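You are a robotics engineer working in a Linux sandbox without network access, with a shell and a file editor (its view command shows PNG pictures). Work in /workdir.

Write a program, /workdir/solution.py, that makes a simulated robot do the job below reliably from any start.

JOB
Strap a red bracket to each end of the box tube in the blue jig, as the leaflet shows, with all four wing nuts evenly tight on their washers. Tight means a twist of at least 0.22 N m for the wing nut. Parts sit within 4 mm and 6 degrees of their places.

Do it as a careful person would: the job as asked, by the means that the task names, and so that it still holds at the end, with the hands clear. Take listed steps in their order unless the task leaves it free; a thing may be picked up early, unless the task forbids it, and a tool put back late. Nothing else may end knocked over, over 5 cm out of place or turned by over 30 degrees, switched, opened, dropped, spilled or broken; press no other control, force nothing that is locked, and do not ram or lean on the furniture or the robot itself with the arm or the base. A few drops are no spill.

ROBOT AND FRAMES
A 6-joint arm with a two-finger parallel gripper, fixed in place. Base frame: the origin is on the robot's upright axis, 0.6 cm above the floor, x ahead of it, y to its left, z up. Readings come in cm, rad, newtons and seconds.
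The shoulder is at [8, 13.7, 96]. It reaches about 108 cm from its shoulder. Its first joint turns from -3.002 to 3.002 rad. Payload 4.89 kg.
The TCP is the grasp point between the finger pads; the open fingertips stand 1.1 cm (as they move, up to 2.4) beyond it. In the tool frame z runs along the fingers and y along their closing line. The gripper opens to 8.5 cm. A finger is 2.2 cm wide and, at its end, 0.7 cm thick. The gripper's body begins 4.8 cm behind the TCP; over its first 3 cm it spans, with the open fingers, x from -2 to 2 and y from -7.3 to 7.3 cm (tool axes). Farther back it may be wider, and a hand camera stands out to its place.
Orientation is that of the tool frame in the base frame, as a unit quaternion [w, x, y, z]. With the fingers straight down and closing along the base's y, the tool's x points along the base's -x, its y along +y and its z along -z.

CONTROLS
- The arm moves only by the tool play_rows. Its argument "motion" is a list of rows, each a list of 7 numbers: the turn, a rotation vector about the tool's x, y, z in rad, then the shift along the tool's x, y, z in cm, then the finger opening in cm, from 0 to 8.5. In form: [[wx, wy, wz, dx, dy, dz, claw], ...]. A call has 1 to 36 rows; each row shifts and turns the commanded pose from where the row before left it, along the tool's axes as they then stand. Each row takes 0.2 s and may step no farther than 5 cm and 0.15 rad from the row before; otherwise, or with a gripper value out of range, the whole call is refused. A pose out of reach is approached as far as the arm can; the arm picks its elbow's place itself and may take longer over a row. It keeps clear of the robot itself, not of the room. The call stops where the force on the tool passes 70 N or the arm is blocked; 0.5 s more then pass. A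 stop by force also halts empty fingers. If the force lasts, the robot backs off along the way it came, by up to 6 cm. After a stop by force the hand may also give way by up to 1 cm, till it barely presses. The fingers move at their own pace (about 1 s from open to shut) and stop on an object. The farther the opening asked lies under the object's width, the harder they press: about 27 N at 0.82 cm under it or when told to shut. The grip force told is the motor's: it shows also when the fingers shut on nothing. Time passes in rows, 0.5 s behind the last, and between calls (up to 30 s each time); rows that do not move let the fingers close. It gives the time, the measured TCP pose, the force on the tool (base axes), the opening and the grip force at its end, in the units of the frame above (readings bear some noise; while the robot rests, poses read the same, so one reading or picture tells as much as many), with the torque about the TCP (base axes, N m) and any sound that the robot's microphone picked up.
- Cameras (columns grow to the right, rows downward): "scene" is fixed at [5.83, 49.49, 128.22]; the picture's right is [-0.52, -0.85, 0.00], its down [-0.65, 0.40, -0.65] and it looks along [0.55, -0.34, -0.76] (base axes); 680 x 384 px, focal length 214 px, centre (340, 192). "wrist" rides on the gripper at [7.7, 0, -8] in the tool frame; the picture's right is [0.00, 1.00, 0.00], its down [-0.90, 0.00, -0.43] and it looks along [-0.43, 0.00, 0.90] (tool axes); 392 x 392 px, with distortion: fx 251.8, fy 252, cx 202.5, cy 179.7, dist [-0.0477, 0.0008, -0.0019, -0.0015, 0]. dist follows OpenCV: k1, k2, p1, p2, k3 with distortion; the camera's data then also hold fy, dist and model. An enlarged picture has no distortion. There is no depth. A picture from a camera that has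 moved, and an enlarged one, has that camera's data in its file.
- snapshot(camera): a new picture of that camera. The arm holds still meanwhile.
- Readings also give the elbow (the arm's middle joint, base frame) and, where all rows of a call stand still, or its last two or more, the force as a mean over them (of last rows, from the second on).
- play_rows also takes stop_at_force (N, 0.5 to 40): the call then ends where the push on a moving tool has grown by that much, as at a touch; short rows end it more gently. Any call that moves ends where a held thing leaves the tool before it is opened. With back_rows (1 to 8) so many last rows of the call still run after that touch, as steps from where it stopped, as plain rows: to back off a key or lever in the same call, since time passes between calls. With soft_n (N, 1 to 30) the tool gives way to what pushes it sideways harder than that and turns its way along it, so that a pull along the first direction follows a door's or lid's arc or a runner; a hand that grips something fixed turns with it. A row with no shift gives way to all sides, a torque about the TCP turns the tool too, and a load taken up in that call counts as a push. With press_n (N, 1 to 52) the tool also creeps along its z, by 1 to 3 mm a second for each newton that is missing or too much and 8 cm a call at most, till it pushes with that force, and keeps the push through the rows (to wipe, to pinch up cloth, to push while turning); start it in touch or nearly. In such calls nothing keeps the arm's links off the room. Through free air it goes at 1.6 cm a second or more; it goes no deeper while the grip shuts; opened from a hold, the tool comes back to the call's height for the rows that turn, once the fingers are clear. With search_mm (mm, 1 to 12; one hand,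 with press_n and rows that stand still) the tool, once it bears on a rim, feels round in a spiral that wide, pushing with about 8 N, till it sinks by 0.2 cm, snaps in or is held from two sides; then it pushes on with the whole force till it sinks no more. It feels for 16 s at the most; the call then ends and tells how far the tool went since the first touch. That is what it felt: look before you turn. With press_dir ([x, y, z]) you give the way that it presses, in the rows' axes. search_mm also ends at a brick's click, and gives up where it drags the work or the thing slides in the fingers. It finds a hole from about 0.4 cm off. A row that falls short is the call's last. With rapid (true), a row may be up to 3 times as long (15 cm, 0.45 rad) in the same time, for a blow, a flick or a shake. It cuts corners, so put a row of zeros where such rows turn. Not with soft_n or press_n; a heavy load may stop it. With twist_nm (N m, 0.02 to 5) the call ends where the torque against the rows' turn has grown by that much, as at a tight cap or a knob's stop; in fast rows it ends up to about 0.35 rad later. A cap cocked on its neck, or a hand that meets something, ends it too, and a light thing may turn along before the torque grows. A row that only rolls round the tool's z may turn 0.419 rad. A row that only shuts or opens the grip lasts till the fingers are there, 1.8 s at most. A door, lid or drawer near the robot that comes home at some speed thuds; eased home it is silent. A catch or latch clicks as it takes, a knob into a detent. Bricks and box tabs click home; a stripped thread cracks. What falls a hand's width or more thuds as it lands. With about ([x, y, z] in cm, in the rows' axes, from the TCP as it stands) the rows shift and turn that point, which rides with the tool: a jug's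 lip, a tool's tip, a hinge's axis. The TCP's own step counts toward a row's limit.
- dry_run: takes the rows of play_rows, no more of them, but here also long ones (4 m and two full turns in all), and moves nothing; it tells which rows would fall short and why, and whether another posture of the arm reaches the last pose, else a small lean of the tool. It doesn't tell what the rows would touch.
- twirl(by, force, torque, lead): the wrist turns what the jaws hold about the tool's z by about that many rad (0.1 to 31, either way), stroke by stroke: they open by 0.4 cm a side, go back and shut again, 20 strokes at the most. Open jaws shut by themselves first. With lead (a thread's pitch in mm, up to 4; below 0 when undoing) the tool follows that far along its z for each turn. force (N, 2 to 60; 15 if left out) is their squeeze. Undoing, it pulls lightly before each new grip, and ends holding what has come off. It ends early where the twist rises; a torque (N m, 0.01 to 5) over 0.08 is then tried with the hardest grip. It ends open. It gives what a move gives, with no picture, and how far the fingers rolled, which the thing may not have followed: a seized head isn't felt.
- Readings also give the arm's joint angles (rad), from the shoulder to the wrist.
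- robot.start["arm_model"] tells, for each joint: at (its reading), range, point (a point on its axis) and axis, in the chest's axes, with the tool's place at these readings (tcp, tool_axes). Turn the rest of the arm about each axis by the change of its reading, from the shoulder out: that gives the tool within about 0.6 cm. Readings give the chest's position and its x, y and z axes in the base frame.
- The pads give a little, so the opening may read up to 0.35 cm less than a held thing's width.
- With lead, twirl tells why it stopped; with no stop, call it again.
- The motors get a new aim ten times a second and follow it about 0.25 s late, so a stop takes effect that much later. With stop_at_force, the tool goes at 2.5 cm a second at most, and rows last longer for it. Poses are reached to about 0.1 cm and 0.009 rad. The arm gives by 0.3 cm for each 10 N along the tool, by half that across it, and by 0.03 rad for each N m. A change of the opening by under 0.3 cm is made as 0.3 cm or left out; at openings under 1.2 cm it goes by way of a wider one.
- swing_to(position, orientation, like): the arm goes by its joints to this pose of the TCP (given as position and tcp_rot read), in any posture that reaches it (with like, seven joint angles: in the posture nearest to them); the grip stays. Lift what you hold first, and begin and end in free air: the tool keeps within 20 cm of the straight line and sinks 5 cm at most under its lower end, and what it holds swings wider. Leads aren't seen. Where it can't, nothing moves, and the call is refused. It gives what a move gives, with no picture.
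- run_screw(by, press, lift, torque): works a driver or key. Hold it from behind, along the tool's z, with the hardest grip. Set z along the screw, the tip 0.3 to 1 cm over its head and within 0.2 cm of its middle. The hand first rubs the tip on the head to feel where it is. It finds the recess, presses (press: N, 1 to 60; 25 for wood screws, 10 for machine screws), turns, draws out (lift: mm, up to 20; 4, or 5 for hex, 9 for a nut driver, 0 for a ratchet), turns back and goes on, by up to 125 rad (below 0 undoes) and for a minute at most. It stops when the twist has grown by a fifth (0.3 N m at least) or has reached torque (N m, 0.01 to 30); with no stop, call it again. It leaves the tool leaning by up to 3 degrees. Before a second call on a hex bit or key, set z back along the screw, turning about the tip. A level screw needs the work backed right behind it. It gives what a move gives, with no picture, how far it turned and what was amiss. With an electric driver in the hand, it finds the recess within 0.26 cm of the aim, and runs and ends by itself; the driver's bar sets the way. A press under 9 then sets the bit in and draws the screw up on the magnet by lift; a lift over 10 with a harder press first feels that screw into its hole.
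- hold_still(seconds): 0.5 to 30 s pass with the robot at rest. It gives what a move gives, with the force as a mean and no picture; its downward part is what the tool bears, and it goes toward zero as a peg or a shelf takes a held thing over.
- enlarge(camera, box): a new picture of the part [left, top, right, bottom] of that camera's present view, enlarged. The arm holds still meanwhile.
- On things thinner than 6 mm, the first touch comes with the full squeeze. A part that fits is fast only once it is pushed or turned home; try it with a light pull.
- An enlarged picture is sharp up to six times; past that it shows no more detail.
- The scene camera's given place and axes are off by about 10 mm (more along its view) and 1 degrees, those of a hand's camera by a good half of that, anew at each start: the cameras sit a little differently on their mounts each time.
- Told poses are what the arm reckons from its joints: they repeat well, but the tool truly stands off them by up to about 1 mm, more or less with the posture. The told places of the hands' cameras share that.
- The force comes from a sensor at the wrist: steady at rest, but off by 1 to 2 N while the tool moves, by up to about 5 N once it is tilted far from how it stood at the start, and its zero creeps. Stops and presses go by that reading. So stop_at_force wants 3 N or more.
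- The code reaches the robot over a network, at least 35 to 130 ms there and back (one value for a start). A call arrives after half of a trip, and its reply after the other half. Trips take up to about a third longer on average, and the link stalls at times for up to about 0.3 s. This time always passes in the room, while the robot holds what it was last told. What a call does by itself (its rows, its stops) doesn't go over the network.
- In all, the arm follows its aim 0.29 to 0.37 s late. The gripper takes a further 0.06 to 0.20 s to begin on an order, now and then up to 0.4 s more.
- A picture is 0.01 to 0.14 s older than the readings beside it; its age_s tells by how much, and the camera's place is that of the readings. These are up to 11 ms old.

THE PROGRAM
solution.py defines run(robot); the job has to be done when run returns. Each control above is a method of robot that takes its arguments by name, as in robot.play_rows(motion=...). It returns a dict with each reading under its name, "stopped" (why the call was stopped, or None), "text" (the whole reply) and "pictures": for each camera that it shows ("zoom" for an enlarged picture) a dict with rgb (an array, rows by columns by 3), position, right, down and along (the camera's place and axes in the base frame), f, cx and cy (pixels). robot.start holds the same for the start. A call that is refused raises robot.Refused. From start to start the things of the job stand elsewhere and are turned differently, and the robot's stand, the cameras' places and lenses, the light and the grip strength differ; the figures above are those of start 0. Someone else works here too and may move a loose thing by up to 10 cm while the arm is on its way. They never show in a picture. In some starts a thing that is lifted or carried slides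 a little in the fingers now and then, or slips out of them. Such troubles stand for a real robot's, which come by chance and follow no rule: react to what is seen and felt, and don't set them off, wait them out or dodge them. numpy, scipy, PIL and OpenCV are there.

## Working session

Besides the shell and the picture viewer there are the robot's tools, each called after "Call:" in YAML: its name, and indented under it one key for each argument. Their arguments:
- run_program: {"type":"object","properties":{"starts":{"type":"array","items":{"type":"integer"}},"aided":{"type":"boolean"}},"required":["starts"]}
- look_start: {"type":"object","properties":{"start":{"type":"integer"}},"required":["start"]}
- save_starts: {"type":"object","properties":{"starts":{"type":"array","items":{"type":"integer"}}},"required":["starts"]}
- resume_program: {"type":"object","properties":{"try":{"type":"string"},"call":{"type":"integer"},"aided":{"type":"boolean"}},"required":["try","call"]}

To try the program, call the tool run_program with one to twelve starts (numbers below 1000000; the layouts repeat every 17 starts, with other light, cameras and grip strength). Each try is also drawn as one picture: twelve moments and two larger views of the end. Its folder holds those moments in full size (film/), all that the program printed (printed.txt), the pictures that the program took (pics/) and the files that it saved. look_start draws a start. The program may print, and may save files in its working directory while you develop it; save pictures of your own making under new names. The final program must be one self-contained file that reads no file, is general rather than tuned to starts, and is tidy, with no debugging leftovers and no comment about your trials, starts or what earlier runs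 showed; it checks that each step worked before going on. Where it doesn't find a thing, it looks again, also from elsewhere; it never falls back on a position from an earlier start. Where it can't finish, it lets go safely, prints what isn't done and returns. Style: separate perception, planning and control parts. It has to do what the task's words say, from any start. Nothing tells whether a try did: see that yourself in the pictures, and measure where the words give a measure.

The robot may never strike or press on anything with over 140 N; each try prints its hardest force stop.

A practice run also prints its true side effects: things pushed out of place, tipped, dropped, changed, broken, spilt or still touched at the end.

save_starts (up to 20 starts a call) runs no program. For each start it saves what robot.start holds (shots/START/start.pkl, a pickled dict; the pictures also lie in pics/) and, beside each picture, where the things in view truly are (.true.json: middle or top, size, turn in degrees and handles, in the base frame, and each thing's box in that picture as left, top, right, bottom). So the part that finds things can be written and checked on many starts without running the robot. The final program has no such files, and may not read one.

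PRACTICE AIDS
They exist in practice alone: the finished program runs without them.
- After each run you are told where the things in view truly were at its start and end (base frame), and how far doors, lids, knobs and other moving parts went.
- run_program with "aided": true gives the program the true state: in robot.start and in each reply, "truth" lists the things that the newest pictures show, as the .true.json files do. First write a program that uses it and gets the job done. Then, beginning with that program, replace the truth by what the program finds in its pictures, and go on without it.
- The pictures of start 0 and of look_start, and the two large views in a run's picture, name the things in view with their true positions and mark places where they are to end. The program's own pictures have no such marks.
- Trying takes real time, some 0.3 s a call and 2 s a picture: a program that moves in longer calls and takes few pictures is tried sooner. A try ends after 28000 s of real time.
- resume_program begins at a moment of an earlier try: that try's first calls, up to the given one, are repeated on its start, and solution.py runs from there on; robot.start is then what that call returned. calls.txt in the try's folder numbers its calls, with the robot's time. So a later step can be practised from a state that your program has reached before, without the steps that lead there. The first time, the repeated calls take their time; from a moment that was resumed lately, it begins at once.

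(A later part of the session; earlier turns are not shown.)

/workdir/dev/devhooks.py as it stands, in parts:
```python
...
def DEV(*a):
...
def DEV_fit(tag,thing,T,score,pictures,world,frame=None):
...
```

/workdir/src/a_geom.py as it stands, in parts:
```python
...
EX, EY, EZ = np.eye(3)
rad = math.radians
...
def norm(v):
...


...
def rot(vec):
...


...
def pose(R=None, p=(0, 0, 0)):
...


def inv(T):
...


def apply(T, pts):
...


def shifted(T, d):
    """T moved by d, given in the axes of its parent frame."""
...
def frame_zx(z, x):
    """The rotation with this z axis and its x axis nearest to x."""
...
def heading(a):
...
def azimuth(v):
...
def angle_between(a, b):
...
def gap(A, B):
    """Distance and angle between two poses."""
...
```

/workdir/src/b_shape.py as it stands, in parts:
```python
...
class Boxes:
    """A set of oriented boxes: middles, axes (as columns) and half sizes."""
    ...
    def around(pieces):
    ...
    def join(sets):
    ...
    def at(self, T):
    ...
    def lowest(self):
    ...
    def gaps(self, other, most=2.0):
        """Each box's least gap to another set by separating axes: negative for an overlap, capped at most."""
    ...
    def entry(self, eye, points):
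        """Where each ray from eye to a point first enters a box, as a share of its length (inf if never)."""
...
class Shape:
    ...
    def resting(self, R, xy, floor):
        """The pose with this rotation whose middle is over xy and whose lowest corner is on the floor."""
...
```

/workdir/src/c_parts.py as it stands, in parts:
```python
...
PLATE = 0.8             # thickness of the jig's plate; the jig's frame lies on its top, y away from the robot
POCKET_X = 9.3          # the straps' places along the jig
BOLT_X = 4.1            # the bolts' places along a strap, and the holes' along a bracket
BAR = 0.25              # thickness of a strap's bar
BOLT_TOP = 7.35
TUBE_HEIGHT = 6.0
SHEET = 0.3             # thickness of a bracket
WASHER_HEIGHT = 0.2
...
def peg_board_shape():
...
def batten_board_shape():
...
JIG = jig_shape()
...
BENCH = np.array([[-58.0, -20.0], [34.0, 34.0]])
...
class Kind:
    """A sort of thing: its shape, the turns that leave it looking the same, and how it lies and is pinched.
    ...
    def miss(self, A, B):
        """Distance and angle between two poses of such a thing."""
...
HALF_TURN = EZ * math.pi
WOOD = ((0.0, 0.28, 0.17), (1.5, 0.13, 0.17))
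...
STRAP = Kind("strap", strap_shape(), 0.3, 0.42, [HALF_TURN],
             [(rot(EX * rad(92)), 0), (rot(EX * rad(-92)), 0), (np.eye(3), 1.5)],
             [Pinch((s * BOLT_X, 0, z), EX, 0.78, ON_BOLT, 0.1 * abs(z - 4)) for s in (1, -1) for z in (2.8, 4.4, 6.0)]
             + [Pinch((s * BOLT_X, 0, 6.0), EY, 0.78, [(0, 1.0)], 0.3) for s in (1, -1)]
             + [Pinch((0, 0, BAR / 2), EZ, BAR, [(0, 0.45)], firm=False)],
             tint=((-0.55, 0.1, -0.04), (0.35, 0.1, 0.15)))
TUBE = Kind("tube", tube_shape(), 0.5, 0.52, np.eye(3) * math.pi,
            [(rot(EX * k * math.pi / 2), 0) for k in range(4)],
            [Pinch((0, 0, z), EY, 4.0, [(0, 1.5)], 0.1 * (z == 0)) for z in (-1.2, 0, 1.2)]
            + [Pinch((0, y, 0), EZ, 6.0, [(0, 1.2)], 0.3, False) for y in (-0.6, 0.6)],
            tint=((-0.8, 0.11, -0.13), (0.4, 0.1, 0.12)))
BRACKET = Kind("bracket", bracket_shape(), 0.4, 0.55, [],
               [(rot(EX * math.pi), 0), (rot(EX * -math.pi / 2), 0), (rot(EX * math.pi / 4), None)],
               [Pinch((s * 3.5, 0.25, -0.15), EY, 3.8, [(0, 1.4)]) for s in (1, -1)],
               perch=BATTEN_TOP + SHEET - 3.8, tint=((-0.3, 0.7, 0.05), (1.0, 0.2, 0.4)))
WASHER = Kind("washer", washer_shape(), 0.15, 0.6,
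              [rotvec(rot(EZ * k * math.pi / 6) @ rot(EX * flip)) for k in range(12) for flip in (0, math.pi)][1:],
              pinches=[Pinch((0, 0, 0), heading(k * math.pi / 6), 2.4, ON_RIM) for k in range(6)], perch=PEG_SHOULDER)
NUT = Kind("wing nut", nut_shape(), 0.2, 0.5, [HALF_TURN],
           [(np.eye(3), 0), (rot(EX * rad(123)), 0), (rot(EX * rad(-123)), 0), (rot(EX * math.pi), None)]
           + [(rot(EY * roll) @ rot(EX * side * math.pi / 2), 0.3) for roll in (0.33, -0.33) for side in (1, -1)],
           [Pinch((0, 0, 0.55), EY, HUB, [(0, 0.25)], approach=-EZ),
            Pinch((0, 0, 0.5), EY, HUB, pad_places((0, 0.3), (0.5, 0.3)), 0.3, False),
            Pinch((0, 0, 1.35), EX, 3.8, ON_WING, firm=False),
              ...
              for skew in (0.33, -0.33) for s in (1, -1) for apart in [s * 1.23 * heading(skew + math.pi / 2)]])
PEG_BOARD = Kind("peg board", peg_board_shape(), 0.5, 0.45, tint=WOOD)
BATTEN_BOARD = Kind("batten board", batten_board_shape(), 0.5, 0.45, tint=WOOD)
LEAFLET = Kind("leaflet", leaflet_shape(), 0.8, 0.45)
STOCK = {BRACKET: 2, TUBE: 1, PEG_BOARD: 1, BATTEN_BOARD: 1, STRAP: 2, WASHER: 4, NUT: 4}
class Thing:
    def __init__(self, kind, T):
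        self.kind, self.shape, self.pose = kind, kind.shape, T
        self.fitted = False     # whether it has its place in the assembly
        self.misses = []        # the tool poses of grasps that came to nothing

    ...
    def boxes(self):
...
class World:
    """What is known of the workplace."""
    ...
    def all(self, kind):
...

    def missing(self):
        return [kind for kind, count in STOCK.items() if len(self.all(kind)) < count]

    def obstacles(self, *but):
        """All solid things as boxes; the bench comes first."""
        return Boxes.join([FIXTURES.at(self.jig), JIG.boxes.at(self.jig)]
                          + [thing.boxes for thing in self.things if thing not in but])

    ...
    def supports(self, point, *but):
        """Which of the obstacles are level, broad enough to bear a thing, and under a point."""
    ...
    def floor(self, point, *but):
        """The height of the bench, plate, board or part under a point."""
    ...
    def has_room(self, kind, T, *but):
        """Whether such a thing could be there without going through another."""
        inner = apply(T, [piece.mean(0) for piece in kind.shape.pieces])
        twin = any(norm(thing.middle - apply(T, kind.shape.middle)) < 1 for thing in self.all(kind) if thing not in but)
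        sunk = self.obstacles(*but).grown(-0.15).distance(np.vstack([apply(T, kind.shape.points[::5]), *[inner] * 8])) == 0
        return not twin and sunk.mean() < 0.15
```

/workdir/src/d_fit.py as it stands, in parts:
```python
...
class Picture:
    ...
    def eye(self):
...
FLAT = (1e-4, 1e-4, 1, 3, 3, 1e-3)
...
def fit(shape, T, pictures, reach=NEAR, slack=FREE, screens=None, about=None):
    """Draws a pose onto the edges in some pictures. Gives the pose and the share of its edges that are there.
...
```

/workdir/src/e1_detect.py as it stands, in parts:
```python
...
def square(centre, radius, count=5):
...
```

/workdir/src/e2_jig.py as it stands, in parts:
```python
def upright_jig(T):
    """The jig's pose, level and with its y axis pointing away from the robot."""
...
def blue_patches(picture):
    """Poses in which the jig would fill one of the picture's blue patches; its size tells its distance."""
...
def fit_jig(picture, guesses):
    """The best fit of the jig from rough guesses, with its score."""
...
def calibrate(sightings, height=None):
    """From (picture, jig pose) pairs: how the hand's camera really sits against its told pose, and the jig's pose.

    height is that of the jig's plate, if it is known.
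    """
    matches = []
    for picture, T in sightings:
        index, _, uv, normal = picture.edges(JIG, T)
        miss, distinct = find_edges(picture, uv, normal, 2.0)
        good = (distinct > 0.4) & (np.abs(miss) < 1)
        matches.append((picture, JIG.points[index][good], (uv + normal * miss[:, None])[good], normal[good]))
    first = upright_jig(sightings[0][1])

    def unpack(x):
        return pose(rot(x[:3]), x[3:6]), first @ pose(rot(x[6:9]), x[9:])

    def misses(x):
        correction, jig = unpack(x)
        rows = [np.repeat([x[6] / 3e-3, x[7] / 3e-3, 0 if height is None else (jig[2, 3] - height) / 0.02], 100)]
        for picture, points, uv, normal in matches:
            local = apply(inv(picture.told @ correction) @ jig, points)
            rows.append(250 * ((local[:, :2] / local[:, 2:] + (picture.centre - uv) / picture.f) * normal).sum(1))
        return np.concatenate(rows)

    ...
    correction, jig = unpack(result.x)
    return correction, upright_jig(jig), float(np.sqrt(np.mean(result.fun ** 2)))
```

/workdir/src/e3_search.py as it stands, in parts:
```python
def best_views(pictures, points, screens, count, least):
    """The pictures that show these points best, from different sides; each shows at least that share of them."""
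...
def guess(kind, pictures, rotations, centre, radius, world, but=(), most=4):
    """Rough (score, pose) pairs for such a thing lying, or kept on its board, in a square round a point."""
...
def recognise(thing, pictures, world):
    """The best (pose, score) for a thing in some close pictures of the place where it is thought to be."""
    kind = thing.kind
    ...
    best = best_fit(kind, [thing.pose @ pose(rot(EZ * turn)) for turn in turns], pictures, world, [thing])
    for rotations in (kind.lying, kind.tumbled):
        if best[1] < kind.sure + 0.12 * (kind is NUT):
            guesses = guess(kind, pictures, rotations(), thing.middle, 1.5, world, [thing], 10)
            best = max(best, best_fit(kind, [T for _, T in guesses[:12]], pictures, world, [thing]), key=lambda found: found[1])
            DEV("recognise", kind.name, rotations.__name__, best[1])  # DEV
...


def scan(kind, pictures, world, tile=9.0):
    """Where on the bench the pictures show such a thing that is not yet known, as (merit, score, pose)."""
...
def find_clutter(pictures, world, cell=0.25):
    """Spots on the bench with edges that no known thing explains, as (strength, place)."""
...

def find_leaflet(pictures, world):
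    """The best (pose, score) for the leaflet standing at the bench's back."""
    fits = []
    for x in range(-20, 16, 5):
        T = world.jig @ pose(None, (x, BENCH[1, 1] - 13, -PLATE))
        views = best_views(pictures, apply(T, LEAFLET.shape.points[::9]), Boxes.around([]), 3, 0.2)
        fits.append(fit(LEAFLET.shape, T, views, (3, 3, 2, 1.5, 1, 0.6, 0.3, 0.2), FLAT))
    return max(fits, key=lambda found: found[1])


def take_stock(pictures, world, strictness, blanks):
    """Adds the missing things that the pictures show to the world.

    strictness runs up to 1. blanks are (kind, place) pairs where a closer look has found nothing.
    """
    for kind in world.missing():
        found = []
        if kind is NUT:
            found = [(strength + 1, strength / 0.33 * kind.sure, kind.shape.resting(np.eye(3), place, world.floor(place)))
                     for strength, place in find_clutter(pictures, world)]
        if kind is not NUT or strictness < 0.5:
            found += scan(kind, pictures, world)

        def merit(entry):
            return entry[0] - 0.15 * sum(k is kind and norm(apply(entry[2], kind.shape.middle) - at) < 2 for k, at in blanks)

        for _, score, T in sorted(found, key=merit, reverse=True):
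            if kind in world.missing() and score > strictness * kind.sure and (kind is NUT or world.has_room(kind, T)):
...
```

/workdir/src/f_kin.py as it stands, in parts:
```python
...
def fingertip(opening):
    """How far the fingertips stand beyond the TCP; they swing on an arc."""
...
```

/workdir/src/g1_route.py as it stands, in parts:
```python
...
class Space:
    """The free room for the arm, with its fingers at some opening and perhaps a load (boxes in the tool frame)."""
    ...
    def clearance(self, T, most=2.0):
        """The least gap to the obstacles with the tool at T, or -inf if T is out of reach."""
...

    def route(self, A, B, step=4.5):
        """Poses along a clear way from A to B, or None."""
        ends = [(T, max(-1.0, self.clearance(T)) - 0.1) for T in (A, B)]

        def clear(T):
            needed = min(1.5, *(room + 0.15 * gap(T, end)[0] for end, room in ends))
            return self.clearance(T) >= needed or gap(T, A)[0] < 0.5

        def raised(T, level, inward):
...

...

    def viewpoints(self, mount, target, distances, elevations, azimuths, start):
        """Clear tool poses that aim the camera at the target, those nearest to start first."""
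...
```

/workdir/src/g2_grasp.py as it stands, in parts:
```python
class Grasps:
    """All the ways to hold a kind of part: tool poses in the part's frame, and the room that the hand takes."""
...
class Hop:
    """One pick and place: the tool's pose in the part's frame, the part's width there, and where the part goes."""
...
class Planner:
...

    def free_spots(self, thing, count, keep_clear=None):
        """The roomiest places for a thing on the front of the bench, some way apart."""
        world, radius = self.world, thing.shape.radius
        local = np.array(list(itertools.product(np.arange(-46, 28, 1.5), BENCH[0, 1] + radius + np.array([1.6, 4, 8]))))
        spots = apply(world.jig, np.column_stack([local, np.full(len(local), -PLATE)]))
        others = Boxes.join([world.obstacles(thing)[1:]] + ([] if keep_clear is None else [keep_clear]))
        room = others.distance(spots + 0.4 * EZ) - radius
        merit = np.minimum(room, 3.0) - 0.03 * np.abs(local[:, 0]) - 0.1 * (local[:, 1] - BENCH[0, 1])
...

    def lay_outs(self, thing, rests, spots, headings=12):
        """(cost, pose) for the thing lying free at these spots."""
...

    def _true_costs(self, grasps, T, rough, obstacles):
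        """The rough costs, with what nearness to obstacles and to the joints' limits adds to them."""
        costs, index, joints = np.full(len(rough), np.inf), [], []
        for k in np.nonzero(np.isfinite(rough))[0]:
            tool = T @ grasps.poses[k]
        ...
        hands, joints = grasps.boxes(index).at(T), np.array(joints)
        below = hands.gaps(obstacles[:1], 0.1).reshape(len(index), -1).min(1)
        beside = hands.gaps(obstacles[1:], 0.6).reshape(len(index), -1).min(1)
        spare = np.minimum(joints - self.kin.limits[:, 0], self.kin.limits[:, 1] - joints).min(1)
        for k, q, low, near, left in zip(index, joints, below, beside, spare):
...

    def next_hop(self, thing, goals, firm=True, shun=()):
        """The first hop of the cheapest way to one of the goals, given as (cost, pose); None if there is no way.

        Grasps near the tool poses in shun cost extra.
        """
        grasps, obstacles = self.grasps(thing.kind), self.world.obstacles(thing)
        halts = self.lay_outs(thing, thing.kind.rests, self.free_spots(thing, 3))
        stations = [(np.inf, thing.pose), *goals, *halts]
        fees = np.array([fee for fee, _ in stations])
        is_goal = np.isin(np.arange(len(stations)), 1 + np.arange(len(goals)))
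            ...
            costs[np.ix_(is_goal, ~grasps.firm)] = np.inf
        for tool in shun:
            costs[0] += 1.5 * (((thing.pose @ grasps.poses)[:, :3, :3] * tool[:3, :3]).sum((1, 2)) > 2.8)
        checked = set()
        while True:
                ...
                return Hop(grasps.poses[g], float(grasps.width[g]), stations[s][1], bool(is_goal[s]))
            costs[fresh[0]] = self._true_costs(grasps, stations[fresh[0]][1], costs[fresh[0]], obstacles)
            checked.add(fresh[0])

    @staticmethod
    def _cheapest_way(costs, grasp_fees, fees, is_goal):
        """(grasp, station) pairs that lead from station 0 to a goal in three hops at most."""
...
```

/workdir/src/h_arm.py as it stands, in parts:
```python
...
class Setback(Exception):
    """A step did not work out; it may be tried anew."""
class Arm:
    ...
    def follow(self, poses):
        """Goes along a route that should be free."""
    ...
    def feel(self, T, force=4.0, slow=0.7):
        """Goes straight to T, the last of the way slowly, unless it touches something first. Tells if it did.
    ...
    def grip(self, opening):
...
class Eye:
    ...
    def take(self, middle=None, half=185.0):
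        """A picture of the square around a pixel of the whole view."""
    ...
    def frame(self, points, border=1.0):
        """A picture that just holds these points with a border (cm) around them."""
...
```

```bash
cd /workdir; python - <<'E'
import re
def sub(p,a,b,n=1):
    s=open(p).read(); assert a in s,(p,a); open(p,'w').write(s.replace(a,b,n))
p='src/c_parts.py'
sub(p,'PEG_BOARD = Kind("peg board", peg_board_shape(), 0.5, 0.45, tint=WOOD)','PEG_BOARD = Kind("peg board", peg_board_shape(), 0.5, 0.5, [HALF_TURN], tint=WOOD)')
sub(p,'BATTEN_BOARD = Kind("batten board", batten_board_shape(), 0.5, 0.45, tint=WOOD)','BATTEN_BOARD = Kind("batten board", batten_board_shape(), 0.5, 0.5, [HALF_TURN], tint=WOOD)')
sub(p,'''        self.fitted = False     # whether it has its place in the assembly
''','''        self.exact = False      # whether it has been looked at closely, and left alone since
        self.fitted = False     # whether it has its place in the assembly
''')
sub(p,'''        inner = apply(T, [piece.mean(0) for piece in kind.shape.pieces])
''','''        inner = [piece.mean(0) for piece in kind.shape.pieces if not kind.round]
''')
sub(p,'''distance(np.vstack([apply(T, kind.shape.points[::5]), *[inner] * 8])) == 0''','''distance(apply(T, [*kind.shape.points[::5], *inner * 8])) == 0''')
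sub(p,'''    def obstacles(self, *but):''','''    def loose(self, kind):
        return [thing for thing in self.all(kind) if not thing.fitted]

    def parts_near(self, boxes, reach):
        return [thing for thing in self.things if thing.kind.pinches and boxes.clearance(thing.boxes, reach) < reach]

    def disturb(self, boxes, reach):
        """Notes that the parts near these boxes may have been moved."""
        for thing in self.parts_near(boxes, reach):
            thing.exact = False

    def obstacles(self, *but):''')
sub(p,'''    def missing(self):
        return [kind for kind, count in STOCK.items() if len(self.all(kind)) < count]

''','')
p='src/e3_search.py'
s=open(p).read()
s=s[:s.index('def find_leaflet')]+'''def find_leaflet(pictures, world):
    """The pose of the leaflet, which stands at the bench's back."""
    shape = LEAFLET.shape
    guesses = [world.jig @ pose(None, (x, BENCH[1, 1] - 13, -PLATE)) for x in range(-20, 21, 5)]
    views = best_views(pictures, apply(guesses[4], shape.points[::9]), Boxes.around([]), 4, 0.1)
    fits = [fit(shape, T, views, (3, 3, 2, 1.5, 1, 0.6, 0.3, 0.2), FLAT) for T in guesses]
    return max(fits, key=lambda found: found[1])[0]


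def candidates(kind, pictures, world, thorough):
    """Yields the poses in which the pictures seem to show such a thing that is not yet known, the likeliest first."""
    found = []
    if kind is NUT:
        found = [(2 * strength + 0.2, kind.shape.resting(np.eye(3), place, world.floor(place)))
                 for strength, place in find_clutter(pictures, world) if strength > 0.17]
    if kind is not NUT or thorough:
        found += [(merit, T) for merit, score, T in scan(kind, pictures, world) if score > 0.55 * kind.sure]
    places = []
    for merit, T in sorted(found, key=lambda entry: -entry[0]):
        place = apply(T, kind.shape.middle)
        if all(norm(place - other) > 1.5 for other in places) and (kind is NUT or world.has_room(kind, T)):
            DEV("candidate", kind.name, merit, apply(inv(world.jig), place).round(1))  # DEV
            places.append(place)
            yield max(T @ kind.twins, key=lambda twin: twin[:3, 0] @ world.jig[:3, 0] + twin[2, 2])


'''
open(p,'w').write(s)
sub(p,'''        if best[1] < kind.sure + 0.12 * (kind is NUT):
            guesses = guess(kind, pictures, rotations(), thing.middle, 1.5, world, [thing], 10)
''','''        if best[1] < kind.sure + 0.12 * (kind is NUT) and not thing.fitted:
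            guesses = guess(kind, pictures, rotations(), thing.middle, 1 + 0.25 * kind.shape.radius, world, [thing], 10)
''')
sub(p,"    for rotations in (kind.lying, kind.tumbled):","    for rotations in (kind.lying, kind.tumbled) if kind.pinches else [lambda: [thing.pose[:3, :3]]]:")

p='src/g1_route.py'
sub(p,'''    def route(self, A, B, step=4.5):
        """Poses along a clear way from A to B, or None."""
        ends = [(T, max(-1.0, self.clearance(T)) - 0.1) for T in (A, B)]

        def clear(T):
            needed = min(1.5, *(room + 0.15 * gap(T, end)[0] for end, room in ends))
            return self.clearance(T) >= needed or gap(T, A)[0] < 0.5
''','''    def route(self, A, B, step, cruise):
        """Poses along a clear way from A to B, or None. Away from its ends it keeps above the height cruise."""
        ends = [(T, max(-1.0, self.clearance(T)) - 0.1, self.front.at(T).lowest()) for T in (A, B)]

        def clear(T):
            needed = min(1.5, *(room + 0.15 * gap(T, end)[0] for end, room, _ in ends))
            level = min(cruise, *(low - 2 + 0.5 * norm((T - end)[:2, 3]) for end, _, low in ends))
            return (self.front.at(T).lowest() > level and self.clearance(T) >= needed) or gap(T, A)[0] < 0.5
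''')

p='src/g2_grasp.py'
sub(p,'''        """The roomiest places for a thing on the front of the bench, some way apart."""
        world, radius = self.world, thing.shape.radius
        local = np.array(list(itertools.product(np.arange(-46, 28, 1.5), BENCH[0, 1] + radius + np.array([1.6, 4, 8]))))
''','''        """The roomiest places for a thing towards the front of the bench, some way apart."""
        world, radius = self.world, max(3.5, thing.shape.radius)
        rows = BENCH[0, 1] + radius + np.array([1.6, 4, 8, 12, 17, 23])
        local = np.array(list(itertools.product(np.arange(-46, 28, 1.5), rows)))
''')
sub(p,'''        others = Boxes.join([world.obstacles(thing)[1:]] + ([] if keep_clear is None else [keep_clear]))
''','''        others = Boxes.join([world.obstacles(thing)[1:], Boxes.around([square(spot, 7) for spot in keep_clear])])
''')
sub(p,"keep_clear=None","keep_clear=()")
sub(p,"def _true_costs(self, grasps, T, rough, obstacles):","def _true_costs(self, thing, T, rough):")
sub(p,'''        costs, index, joints = np.full(len(rough), np.inf), [], []
''','''        grasps, obstacles = self.grasps(thing.kind), self.world.obstacles(thing)
        costs, index, joints = np.full(len(rough), np.inf), [], []
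''')
sub(p,'''        below = hands.gaps(obstacles[:1], 0.1).reshape(len(index), -1).min(1)
        beside = hands.gaps(obstacles[1:], 0.6).reshape(len(index), -1).min(1)
''','''        floors = self.world.supports(apply(T, thing.shape.middle), thing)
        below = hands.gaps(obstacles[floors], 0.1).reshape(len(index), -1).min(1)
        beside = hands.gaps(obstacles[~floors], 0.6).reshape(len(index), -1).min(1)
''')
sub(p,'''    def next_hop(self, thing, goals, firm=True, shun=()):
        """The first hop of the cheapest way to one of the goals, given as (cost, pose); None if there is no way.

        Grasps near the tool poses in shun cost extra.
        """
        grasps, obstacles = self.grasps(thing.kind), self.world.obstacles(thing)
        halts = self.lay_outs(thing, thing.kind.rests, self.free_spots(thing, 3))
        stations = [(np.inf, thing.pose), *goals, *halts]
''','''    def next_hop(self, thing, goals, spots, firm=True):
        """The first hop of the cheapest way to one of the goals, given as (cost, pose), with halts at these spots.

        None if there is no way.
        """
        grasps = self.grasps(thing.kind)
        stations = [(np.inf, thing.pose), *goals, *self.lay_outs(thing, thing.kind.rests, spots)]
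''')
sub(p,'''        for tool in shun:
            costs[0] += 1.5 * (((thing.pose @ grasps.poses)[:, :3, :3] * tool[:3, :3]).sum((1, 2)) > 2.8)
''','''        costs[0] += self._miss_costs(thing, thing.pose @ grasps.poses)
''')
sub(p,"self._true_costs(grasps, stations[fresh[0]][1], costs[fresh[0]], obstacles)","self._true_costs(thing, stations[fresh[0]][1], costs[fresh[0]])")
sub(p,'''    @staticmethod
    def _cheapest_way(''','''    def hop_to_stand(self, nut, keep_clear=()):
        """The next hop towards having a nut upright in the open; it may be let go askew, as it rights itself."""
        for count in (2, 5):
            spots = self.free_spots(nut, count, keep_clear)
            goals = [(2 * up + 4 * tilt ** 2, nut.shape.resting(T[:3, :3] @ rot(EX * tilt), T[:3, 3], T[2, 3] + up))
                     for _, T in self.lay_outs(nut, NUT.rests[:1], spots)
                     for tilt in (0, 0.25, -0.25, 0.45, -0.45) for up in (0, 0.4)]
            hop = self.next_hop(nut, goals, spots, firm=False)
            if hop:
                return hop
        return None

    def rough_hop(self, thing):
        """A hop that takes a thing by whatever the fingers can get at, and carries it to a free spot as it hangs."""
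        obstacles, points = self.world.obstacles(thing), apply(thing.pose, thing.shape.points)
        outward, options = azimuth(thing.middle - self.kin.base), []
        leans = [(0, 0)] + [(tilt, side) for tilt in (0.35, 0.7) for side in (0, 0.8, -0.8, 1.6, -1.6)]
        for centre, (tilt, side), roll in itertools.product([thing.middle, *thing.boxes.middle], leans, range(24)):
            R = frame_zx(heading(outward + side) * math.sin(tilt) - EZ * math.cos(tilt), heading(roll * math.pi / 12))
            local = (points - centre) @ R
            for depth in (0.7, 0.35, 0.0, -0.35):
                between = local[(np.abs(local[:, 0]) < 1.1) & (local[:, 2] < depth)]
                if len(between) > 8:
                    left, right = between[between[:, 1].argmin()], between[between[:, 1].argmax()]
                    width, bite = right[1] - left[1], depth - between[:, 2].min()
                    if width < 7.5:
                        tool = pose(R, centre + R @ (0, (left + right)[1] / 2, depth - fingertip(width)))
                        cost = tilt + angle_between(right - left, EY) + 0.5 / bite + self._miss_costs(thing, tool[None])[0]
                        options.append((cost + 0.1 * norm(centre - thing.middle), width, tool))
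        targets = self.lay_outs(thing, [(thing.pose[:3, :3], 0)], self.free_spots(thing, 4))
        for _, width, tool in sorted(options, key=lambda option: option[0]):
            space, grasp = Space(self.kin, obstacles, width + Grasps.PLAY), inv(thing.pose) @ tool
            if space.clearance(tool) > 0.05 and space.front.at(tool).distance(points).min() > 0:
                for _, T in targets:
                    if space.clearance(shifted(T @ grasp, 2 * EZ)) > 1:
                        DEV("rough hop", thing.kind.name, width, tool[:3, 2])  # DEV
                        return Hop(grasp, width, T, False)
        return None

    @staticmethod
    def _miss_costs(thing, tools):
        """What these tool poses cost extra for being like ones that have failed."""
        return sum((1.5 * ((tools[:, :3, :3] * miss[:3, :3]).sum((1, 2)) > 2.8) for miss in thing.misses), np.zeros(len(tools)))

    @staticmethod
    def _cheapest_way(''')
E
cat > src/g3_seats.py <<'E'
@dataclass
class Seat:
    """A part's place in the assembly."""
    name: str
    stage: int              # its step in the leaflet
    kind: Kind
    place: np.ndarray       # in the jig's frame
    entry: float            # the height from which the part is lowered
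    push: float             # the force with which it is lowered
    drop: float = 0.0       # how far it has to fall from the fingers
    part: Thing = None

    def takes(self, thing, world):
        """Whether a thing sits here."""
        shift, turn = self.kind.miss(thing.pose, world.jig @ self.place)
        return shift < 0.39 and turn < rad(5.5)

    def aim(self, world):
        """The pose to bring a part to; what goes over the bolts is aimed at them as they stand."""
        T = world.jig @ self.place
        if self.kind in (STRAP, TUBE):
            return T
        tips = apply(self.strap(world).pose, [(s * BOLT_X, 0, BOLT_TOP) for s in (1, -1)])
        if self.kind is BRACKET:
            line = tips[0] - tips[1]
            return pose(frame_zx(EZ, line * (line @ T[:3, 0])), (*tips.mean(0)[:2], T[2, 3]))
        return pose(T[:3, :3], (*min(tips, key=lambda tip: norm(tip - T[:3, 3]))[:2], T[2, 3]))

    def strap(self, world):
        return min(world.all(STRAP), key=lambda strap: norm(strap.middle - apply(world.jig, self.place[:3, 3])))

    def goals(self, world):
        turns = [pose(rot(EZ * k * math.pi / 6)) for k in range(12)] if self.kind is NUT else self.kind.twins
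        return [(0.0, shifted(self.aim(world) @ turn, self.drop * EZ)) for turn in turns]


def leaflet_seats():
    """All seats in the leaflet's order. That of a nut is the tip of its bolt."""
    ends = (("left", -1), ("right", 1))
    bolts = [(f"{end} {side}", s * POCKET_X, y) for end, s in ends for side, y in (("rear", BOLT_X), ("front", -BOLT_X))]
    top = BAR + TUBE_HEIGHT + SHEET

    def across(s, x, z):
        return pose(rot(EZ * -s * math.pi / 2), (s * x, 0, z))

    return ([Seat(f"{end} strap", 1, STRAP, across(s, POCKET_X + 0.04, 0), 2.5, 4) for end, s in ends]
            + [Seat("tube", 2, TUBE, pose(None, (0, 0, BAR + TUBE_HEIGHT / 2)), 3.6, 12)]
            + [Seat(f"{end} bracket", 3, BRACKET, across(s, POCKET_X, top), 2.4, 5) for end, s in ends]
            + [Seat(f"{bolt} washer", 4, WASHER, pose(None, (x, y, top + WASHER_HEIGHT / 2)), 2.1, 4, 0.35) for bolt, x, y in bolts]
            + [Seat(f"{bolt} wing nut", 5, NUT, pose(None, (x, y, BOLT_TOP)), 1.5, 4) for bolt, x, y in bolts])


E
cat > src/i1_scout.py <<'E'
class Pilot:
    """Takes the hand, and the thing it holds, about the workplace without touching anything."""

    def __init__(self, arm, world):
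        self.arm, self.world = arm, world
        self.held, self.hold = None, None

    def space(self):
        world = self.world
        unknown = [] if world.surveyed else [World.UNSURVEYED.at(world.jig)]
        load = None if self.held is None else self.held.shape.boxes.at(self.hold)
        return Space(self.arm.kin, Boxes.join([world.obstacles(self.held), *unknown]), self.arm.opening, load)

    def travel(self, T):
        """Goes to a tool pose; tells if there was a clear way."""
        route = self.space().route(self.arm.aim, T, 4.5 if self.held is None else 3.0, self.world.bench + 7)
        if route is not None:
            self.arm.follow(route + route[-1:])
        return route is not None


class Scout:
    """Carries the camera to where it is needed, and keeps what is known of the workplace up to date."""

    STATIONS = ((-43, -5), (-43, 15), (-20, 15), (-20, -7), (3, -7), (3, 15), (25, 15), (25, -7))

    def __init__(self, pilot, eye):
        self.pilot, self.eye, self.arm, self.world = pilot, eye, pilot.arm, pilot.world

    def view(self, target, distances, elevations, azimuths, suits=lambda eye: True):
        """Aims the camera at a point; angles are in degrees, azimuths against the jig's y. Tells if it could."""
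        if self.arm.opening < 8 and Space(self.arm.kin, self.world.obstacles(), 8.5).clearance(self.arm.aim) > 0.5:
            self.arm.grip(8.5)
        ahead = azimuth(self.world.jig[:3, 1])
        poses = self.pilot.space().viewpoints(self.eye.mount, target, distances, np.radians(elevations),
                                              ahead + np.radians(azimuths), self.arm.aim)
        return any(suits((T @ self.eye.mount)[:3, 3]) and self.pilot.travel(T) for T in poses)

    def overviews(self, targets, distance, elevation, turn):
        """A whole picture of each of these points."""
        return [self.eye.take() for target in targets
                if any(self.view(target, distance + np.array([0, 6, 12]), elevation - np.array([0, 10, 20]), turn + np.array(sides))
                       for sides in ([0], [25, -25, 50, -50]))]

    def close_ups(self, thing, count, border, elevations=(62, 45)):
        """Pictures of a thing from well separated sides that leave it in open view."""
        middle, pictures = thing.middle, []
        points = apply(thing.pose, thing.shape.points[::7])
        screens, distance = self.world.obstacles(thing)[1:], 14 + 1.5 * thing.shape.radius

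        def suits(eye, apart, shown):
            return (all(angle_between(eye - middle, p.eye - middle) > rad(apart) for p in pictures)
                    and np.mean(screens.entry(eye, points) > 0.99) >= shown)

        for apart, shown in ((42, 0.9), (35, 0.7), (35, 0.4), (25, 0.0)):
            while len(pictures) < count and self.view(
                    middle, (distance, distance + 7), np.add(elevations, 0 if pictures else 9), range(-180, 180, 30),
                    lambda eye: suits(eye, apart, shown)):
                pictures.append(self.eye.frame(points, border))
        return pictures

    def get_bearings(self):
        """Finds out exactly where the jig is, how the camera sits on the hand, and what lies where."""
        world = self.world
        for picture in self.overviews([world.jig[:3, 3]], 36, 75, 0):
            world.jig = upright_jig(fit_jig(picture, [*blue_patches(picture), world.jig])[0])
        ring = ((65, 0), (38, 0), (38, 80), (65, 130), (95, 90), (95, 0), (95, -90), (65, -130), (38, -80))
        of_jig = [self.eye.take() for elevation, turn in ring
                  if self.view(world.jig[:3, 3], (23, 27, 32), (elevation, 0.7 * elevation + 20), [turn])]
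        for reach in ((1.6, 1.2, 0.8, 0.5), (0.8, 0.5), ()):
            self._calibrate(of_jig, reach, None)
        pictures = of_jig + self.overviews(self._stations(), 36, 78, 0) + self.overviews([apply(world.jig, (0, 24, 10))], 45, 38, 0)
        world.things.append(Thing(LEAFLET, find_leaflet(pictures, world)))
        for kind, count in STOCK.items():
            for T in itertools.islice(candidates(kind, pictures, world, False), count):
                world.things.append(Thing(kind, T))
        world.surveyed = True
        before = world.jig
        self._calibrate(of_jig, (), self._touch_plate())
        for thing in world.things:
            thing.pose = world.jig @ inv(before) @ thing.pose
        for thing in world.all(BATTEN_BOARD) + world.all(PEG_BOARD) + world.all(NUT):
            if not self.examine(thing, 0.85):
                world.things.remove(thing)

    def _stations(self):
        return apply(self.world.jig, [(x, y, 0) for x, y in self.STATIONS])

    def _touch_plate(self):
        """The height of the jig's plate by a touch where it is bare, or None."""
        over = self.world.jig @ pose(frame_zx(-EZ, -EY), (0, 0, fingertip(0)))
        spots = [over @ pose(None, (x, y, 0)) for x in (0, -4, 4) for y in (0, -1.5, 1.5)]
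        others = Boxes.join([thing.boxes for thing in self.world.things])
        self.arm.grip(0)
        for spot in sorted(spots, key=lambda T: -min(6.0, others.distance(T[:3, 3])[0]))[::3]:
            if self.pilot.travel(shifted(spot, 3 * EZ)):
                touched = self.arm.feel(shifted(spot, -0.8 * EZ), slow=1.6)
                height = self.arm.pose[2, 3] - fingertip(0)
                self.arm.line(shifted(spot, 7 * EZ))
                DEV("touch", height - self.world.jig[2, 3])  # DEV
                if touched and abs(height - self.world.jig[2, 3]) < 0.5:
                    return height
        return None

    def _calibrate(self, pictures, reach, height):
        fits = [(p, *fit(JIG, self.world.jig, [p], (*reach, 0.3, 0.2, 0.1))) for p in pictures]
        best = max((score for _, _, score in fits), default=0)
        sightings = [(p, T) for p, T, score in fits if score > max(0.25, 0.7 * best)]
        if len(sightings) < 3:
            raise Setback("the jig could not be made out")
        self.eye.correction, self.world.jig = calibrate(sightings, height)
        DEV("calibrate", [round(s, 2) for _, _, s in fits], self.eye.correction[:3, 3], self.world.jig[:3, 3])  # DEV
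        for picture in pictures:
            picture.camera = picture.told @ self.eye.correction

    def examine(self, thing, strictness=1.0):
        """Finds a thing's exact pose near where it is thought to be. Tells if it is there."""
        for _ in range(2):
            pictures = self.close_ups(thing, 3, 1.5)
            T, score = recognise(thing, pictures, self.world)
            DEV_fit("examine", thing, thing.pose if T is None else T, score, pictures, self.world)  # DEV
            if score < 0.7 * strictness * thing.kind.sure:
                return False
            shift, turn = thing.kind.miss(T, thing.pose)
            if shift > 0.4 or turn > 0.3:
                thing.misses.clear()
            thing.exact = score > strictness * thing.kind.sure
            if thing.exact or not thing.fitted:
                thing.pose = T
            if shift < 1.3:
                break
        return thing.exact

    def search(self, kind, near=None, rounds=4):
        """Looks for such a thing that is not among the known ones: round a place, then all over. None if in vain."""
        looks = [(self._stations(), 34, 80, [0], 1.0), (self._stations(), 28, 62, [60, -60], 0.85),
                 (self._stations(), 27, 85, [20, 160], 0.75)]
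        if near is not None:
            looks.insert(0, ([near], 28, 72, [0, 90, -90], 0.9))
        for targets, distance, elevation, turns, strictness in looks[:rounds]:
            pictures = [picture for turn in turns for picture in self.overviews(targets, distance, elevation, turn)]
            for T in itertools.islice(candidates(kind, pictures, self.world, True), 3):
                thing = Thing(kind, T)
                self.world.things.append(thing)
                if self.examine(thing, strictness):
                    return thing
                self.world.things.remove(thing)
        return None

    def locate(self, thing):
        """The thing, or one like it, with its own pose and those of the loose parts beside it known exactly."""
        if not thing.exact and not self.examine(thing):
            self.world.things.remove(thing)
            kind, thing = thing.kind, self.search(thing.kind, thing.middle, 2)
            if thing is None:
                raise Setback(f"a {kind.name} is not where it was")
        for other in self.world.parts_near(thing.boxes, 2.5):
            if not (other.exact or other.fitted or self.examine(other, 0.85)):
                self.world.things.remove(other)
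                self.search(other.kind, other.middle, 1)
        return thing


E
python - <<'E'
def sub(p,a,b,n=1):
    s=open(p).read(); assert a in s,(p,a); open(p,'w').write(s.replace(a,b,n))
sub('/workdir/src/e2_jig.py',"    return correction, upright_jig(jig), float(np.sqrt(np.mean(result.fun ** 2)))","    return correction, upright_jig(jig)")
E
```

```text
(no output)
```

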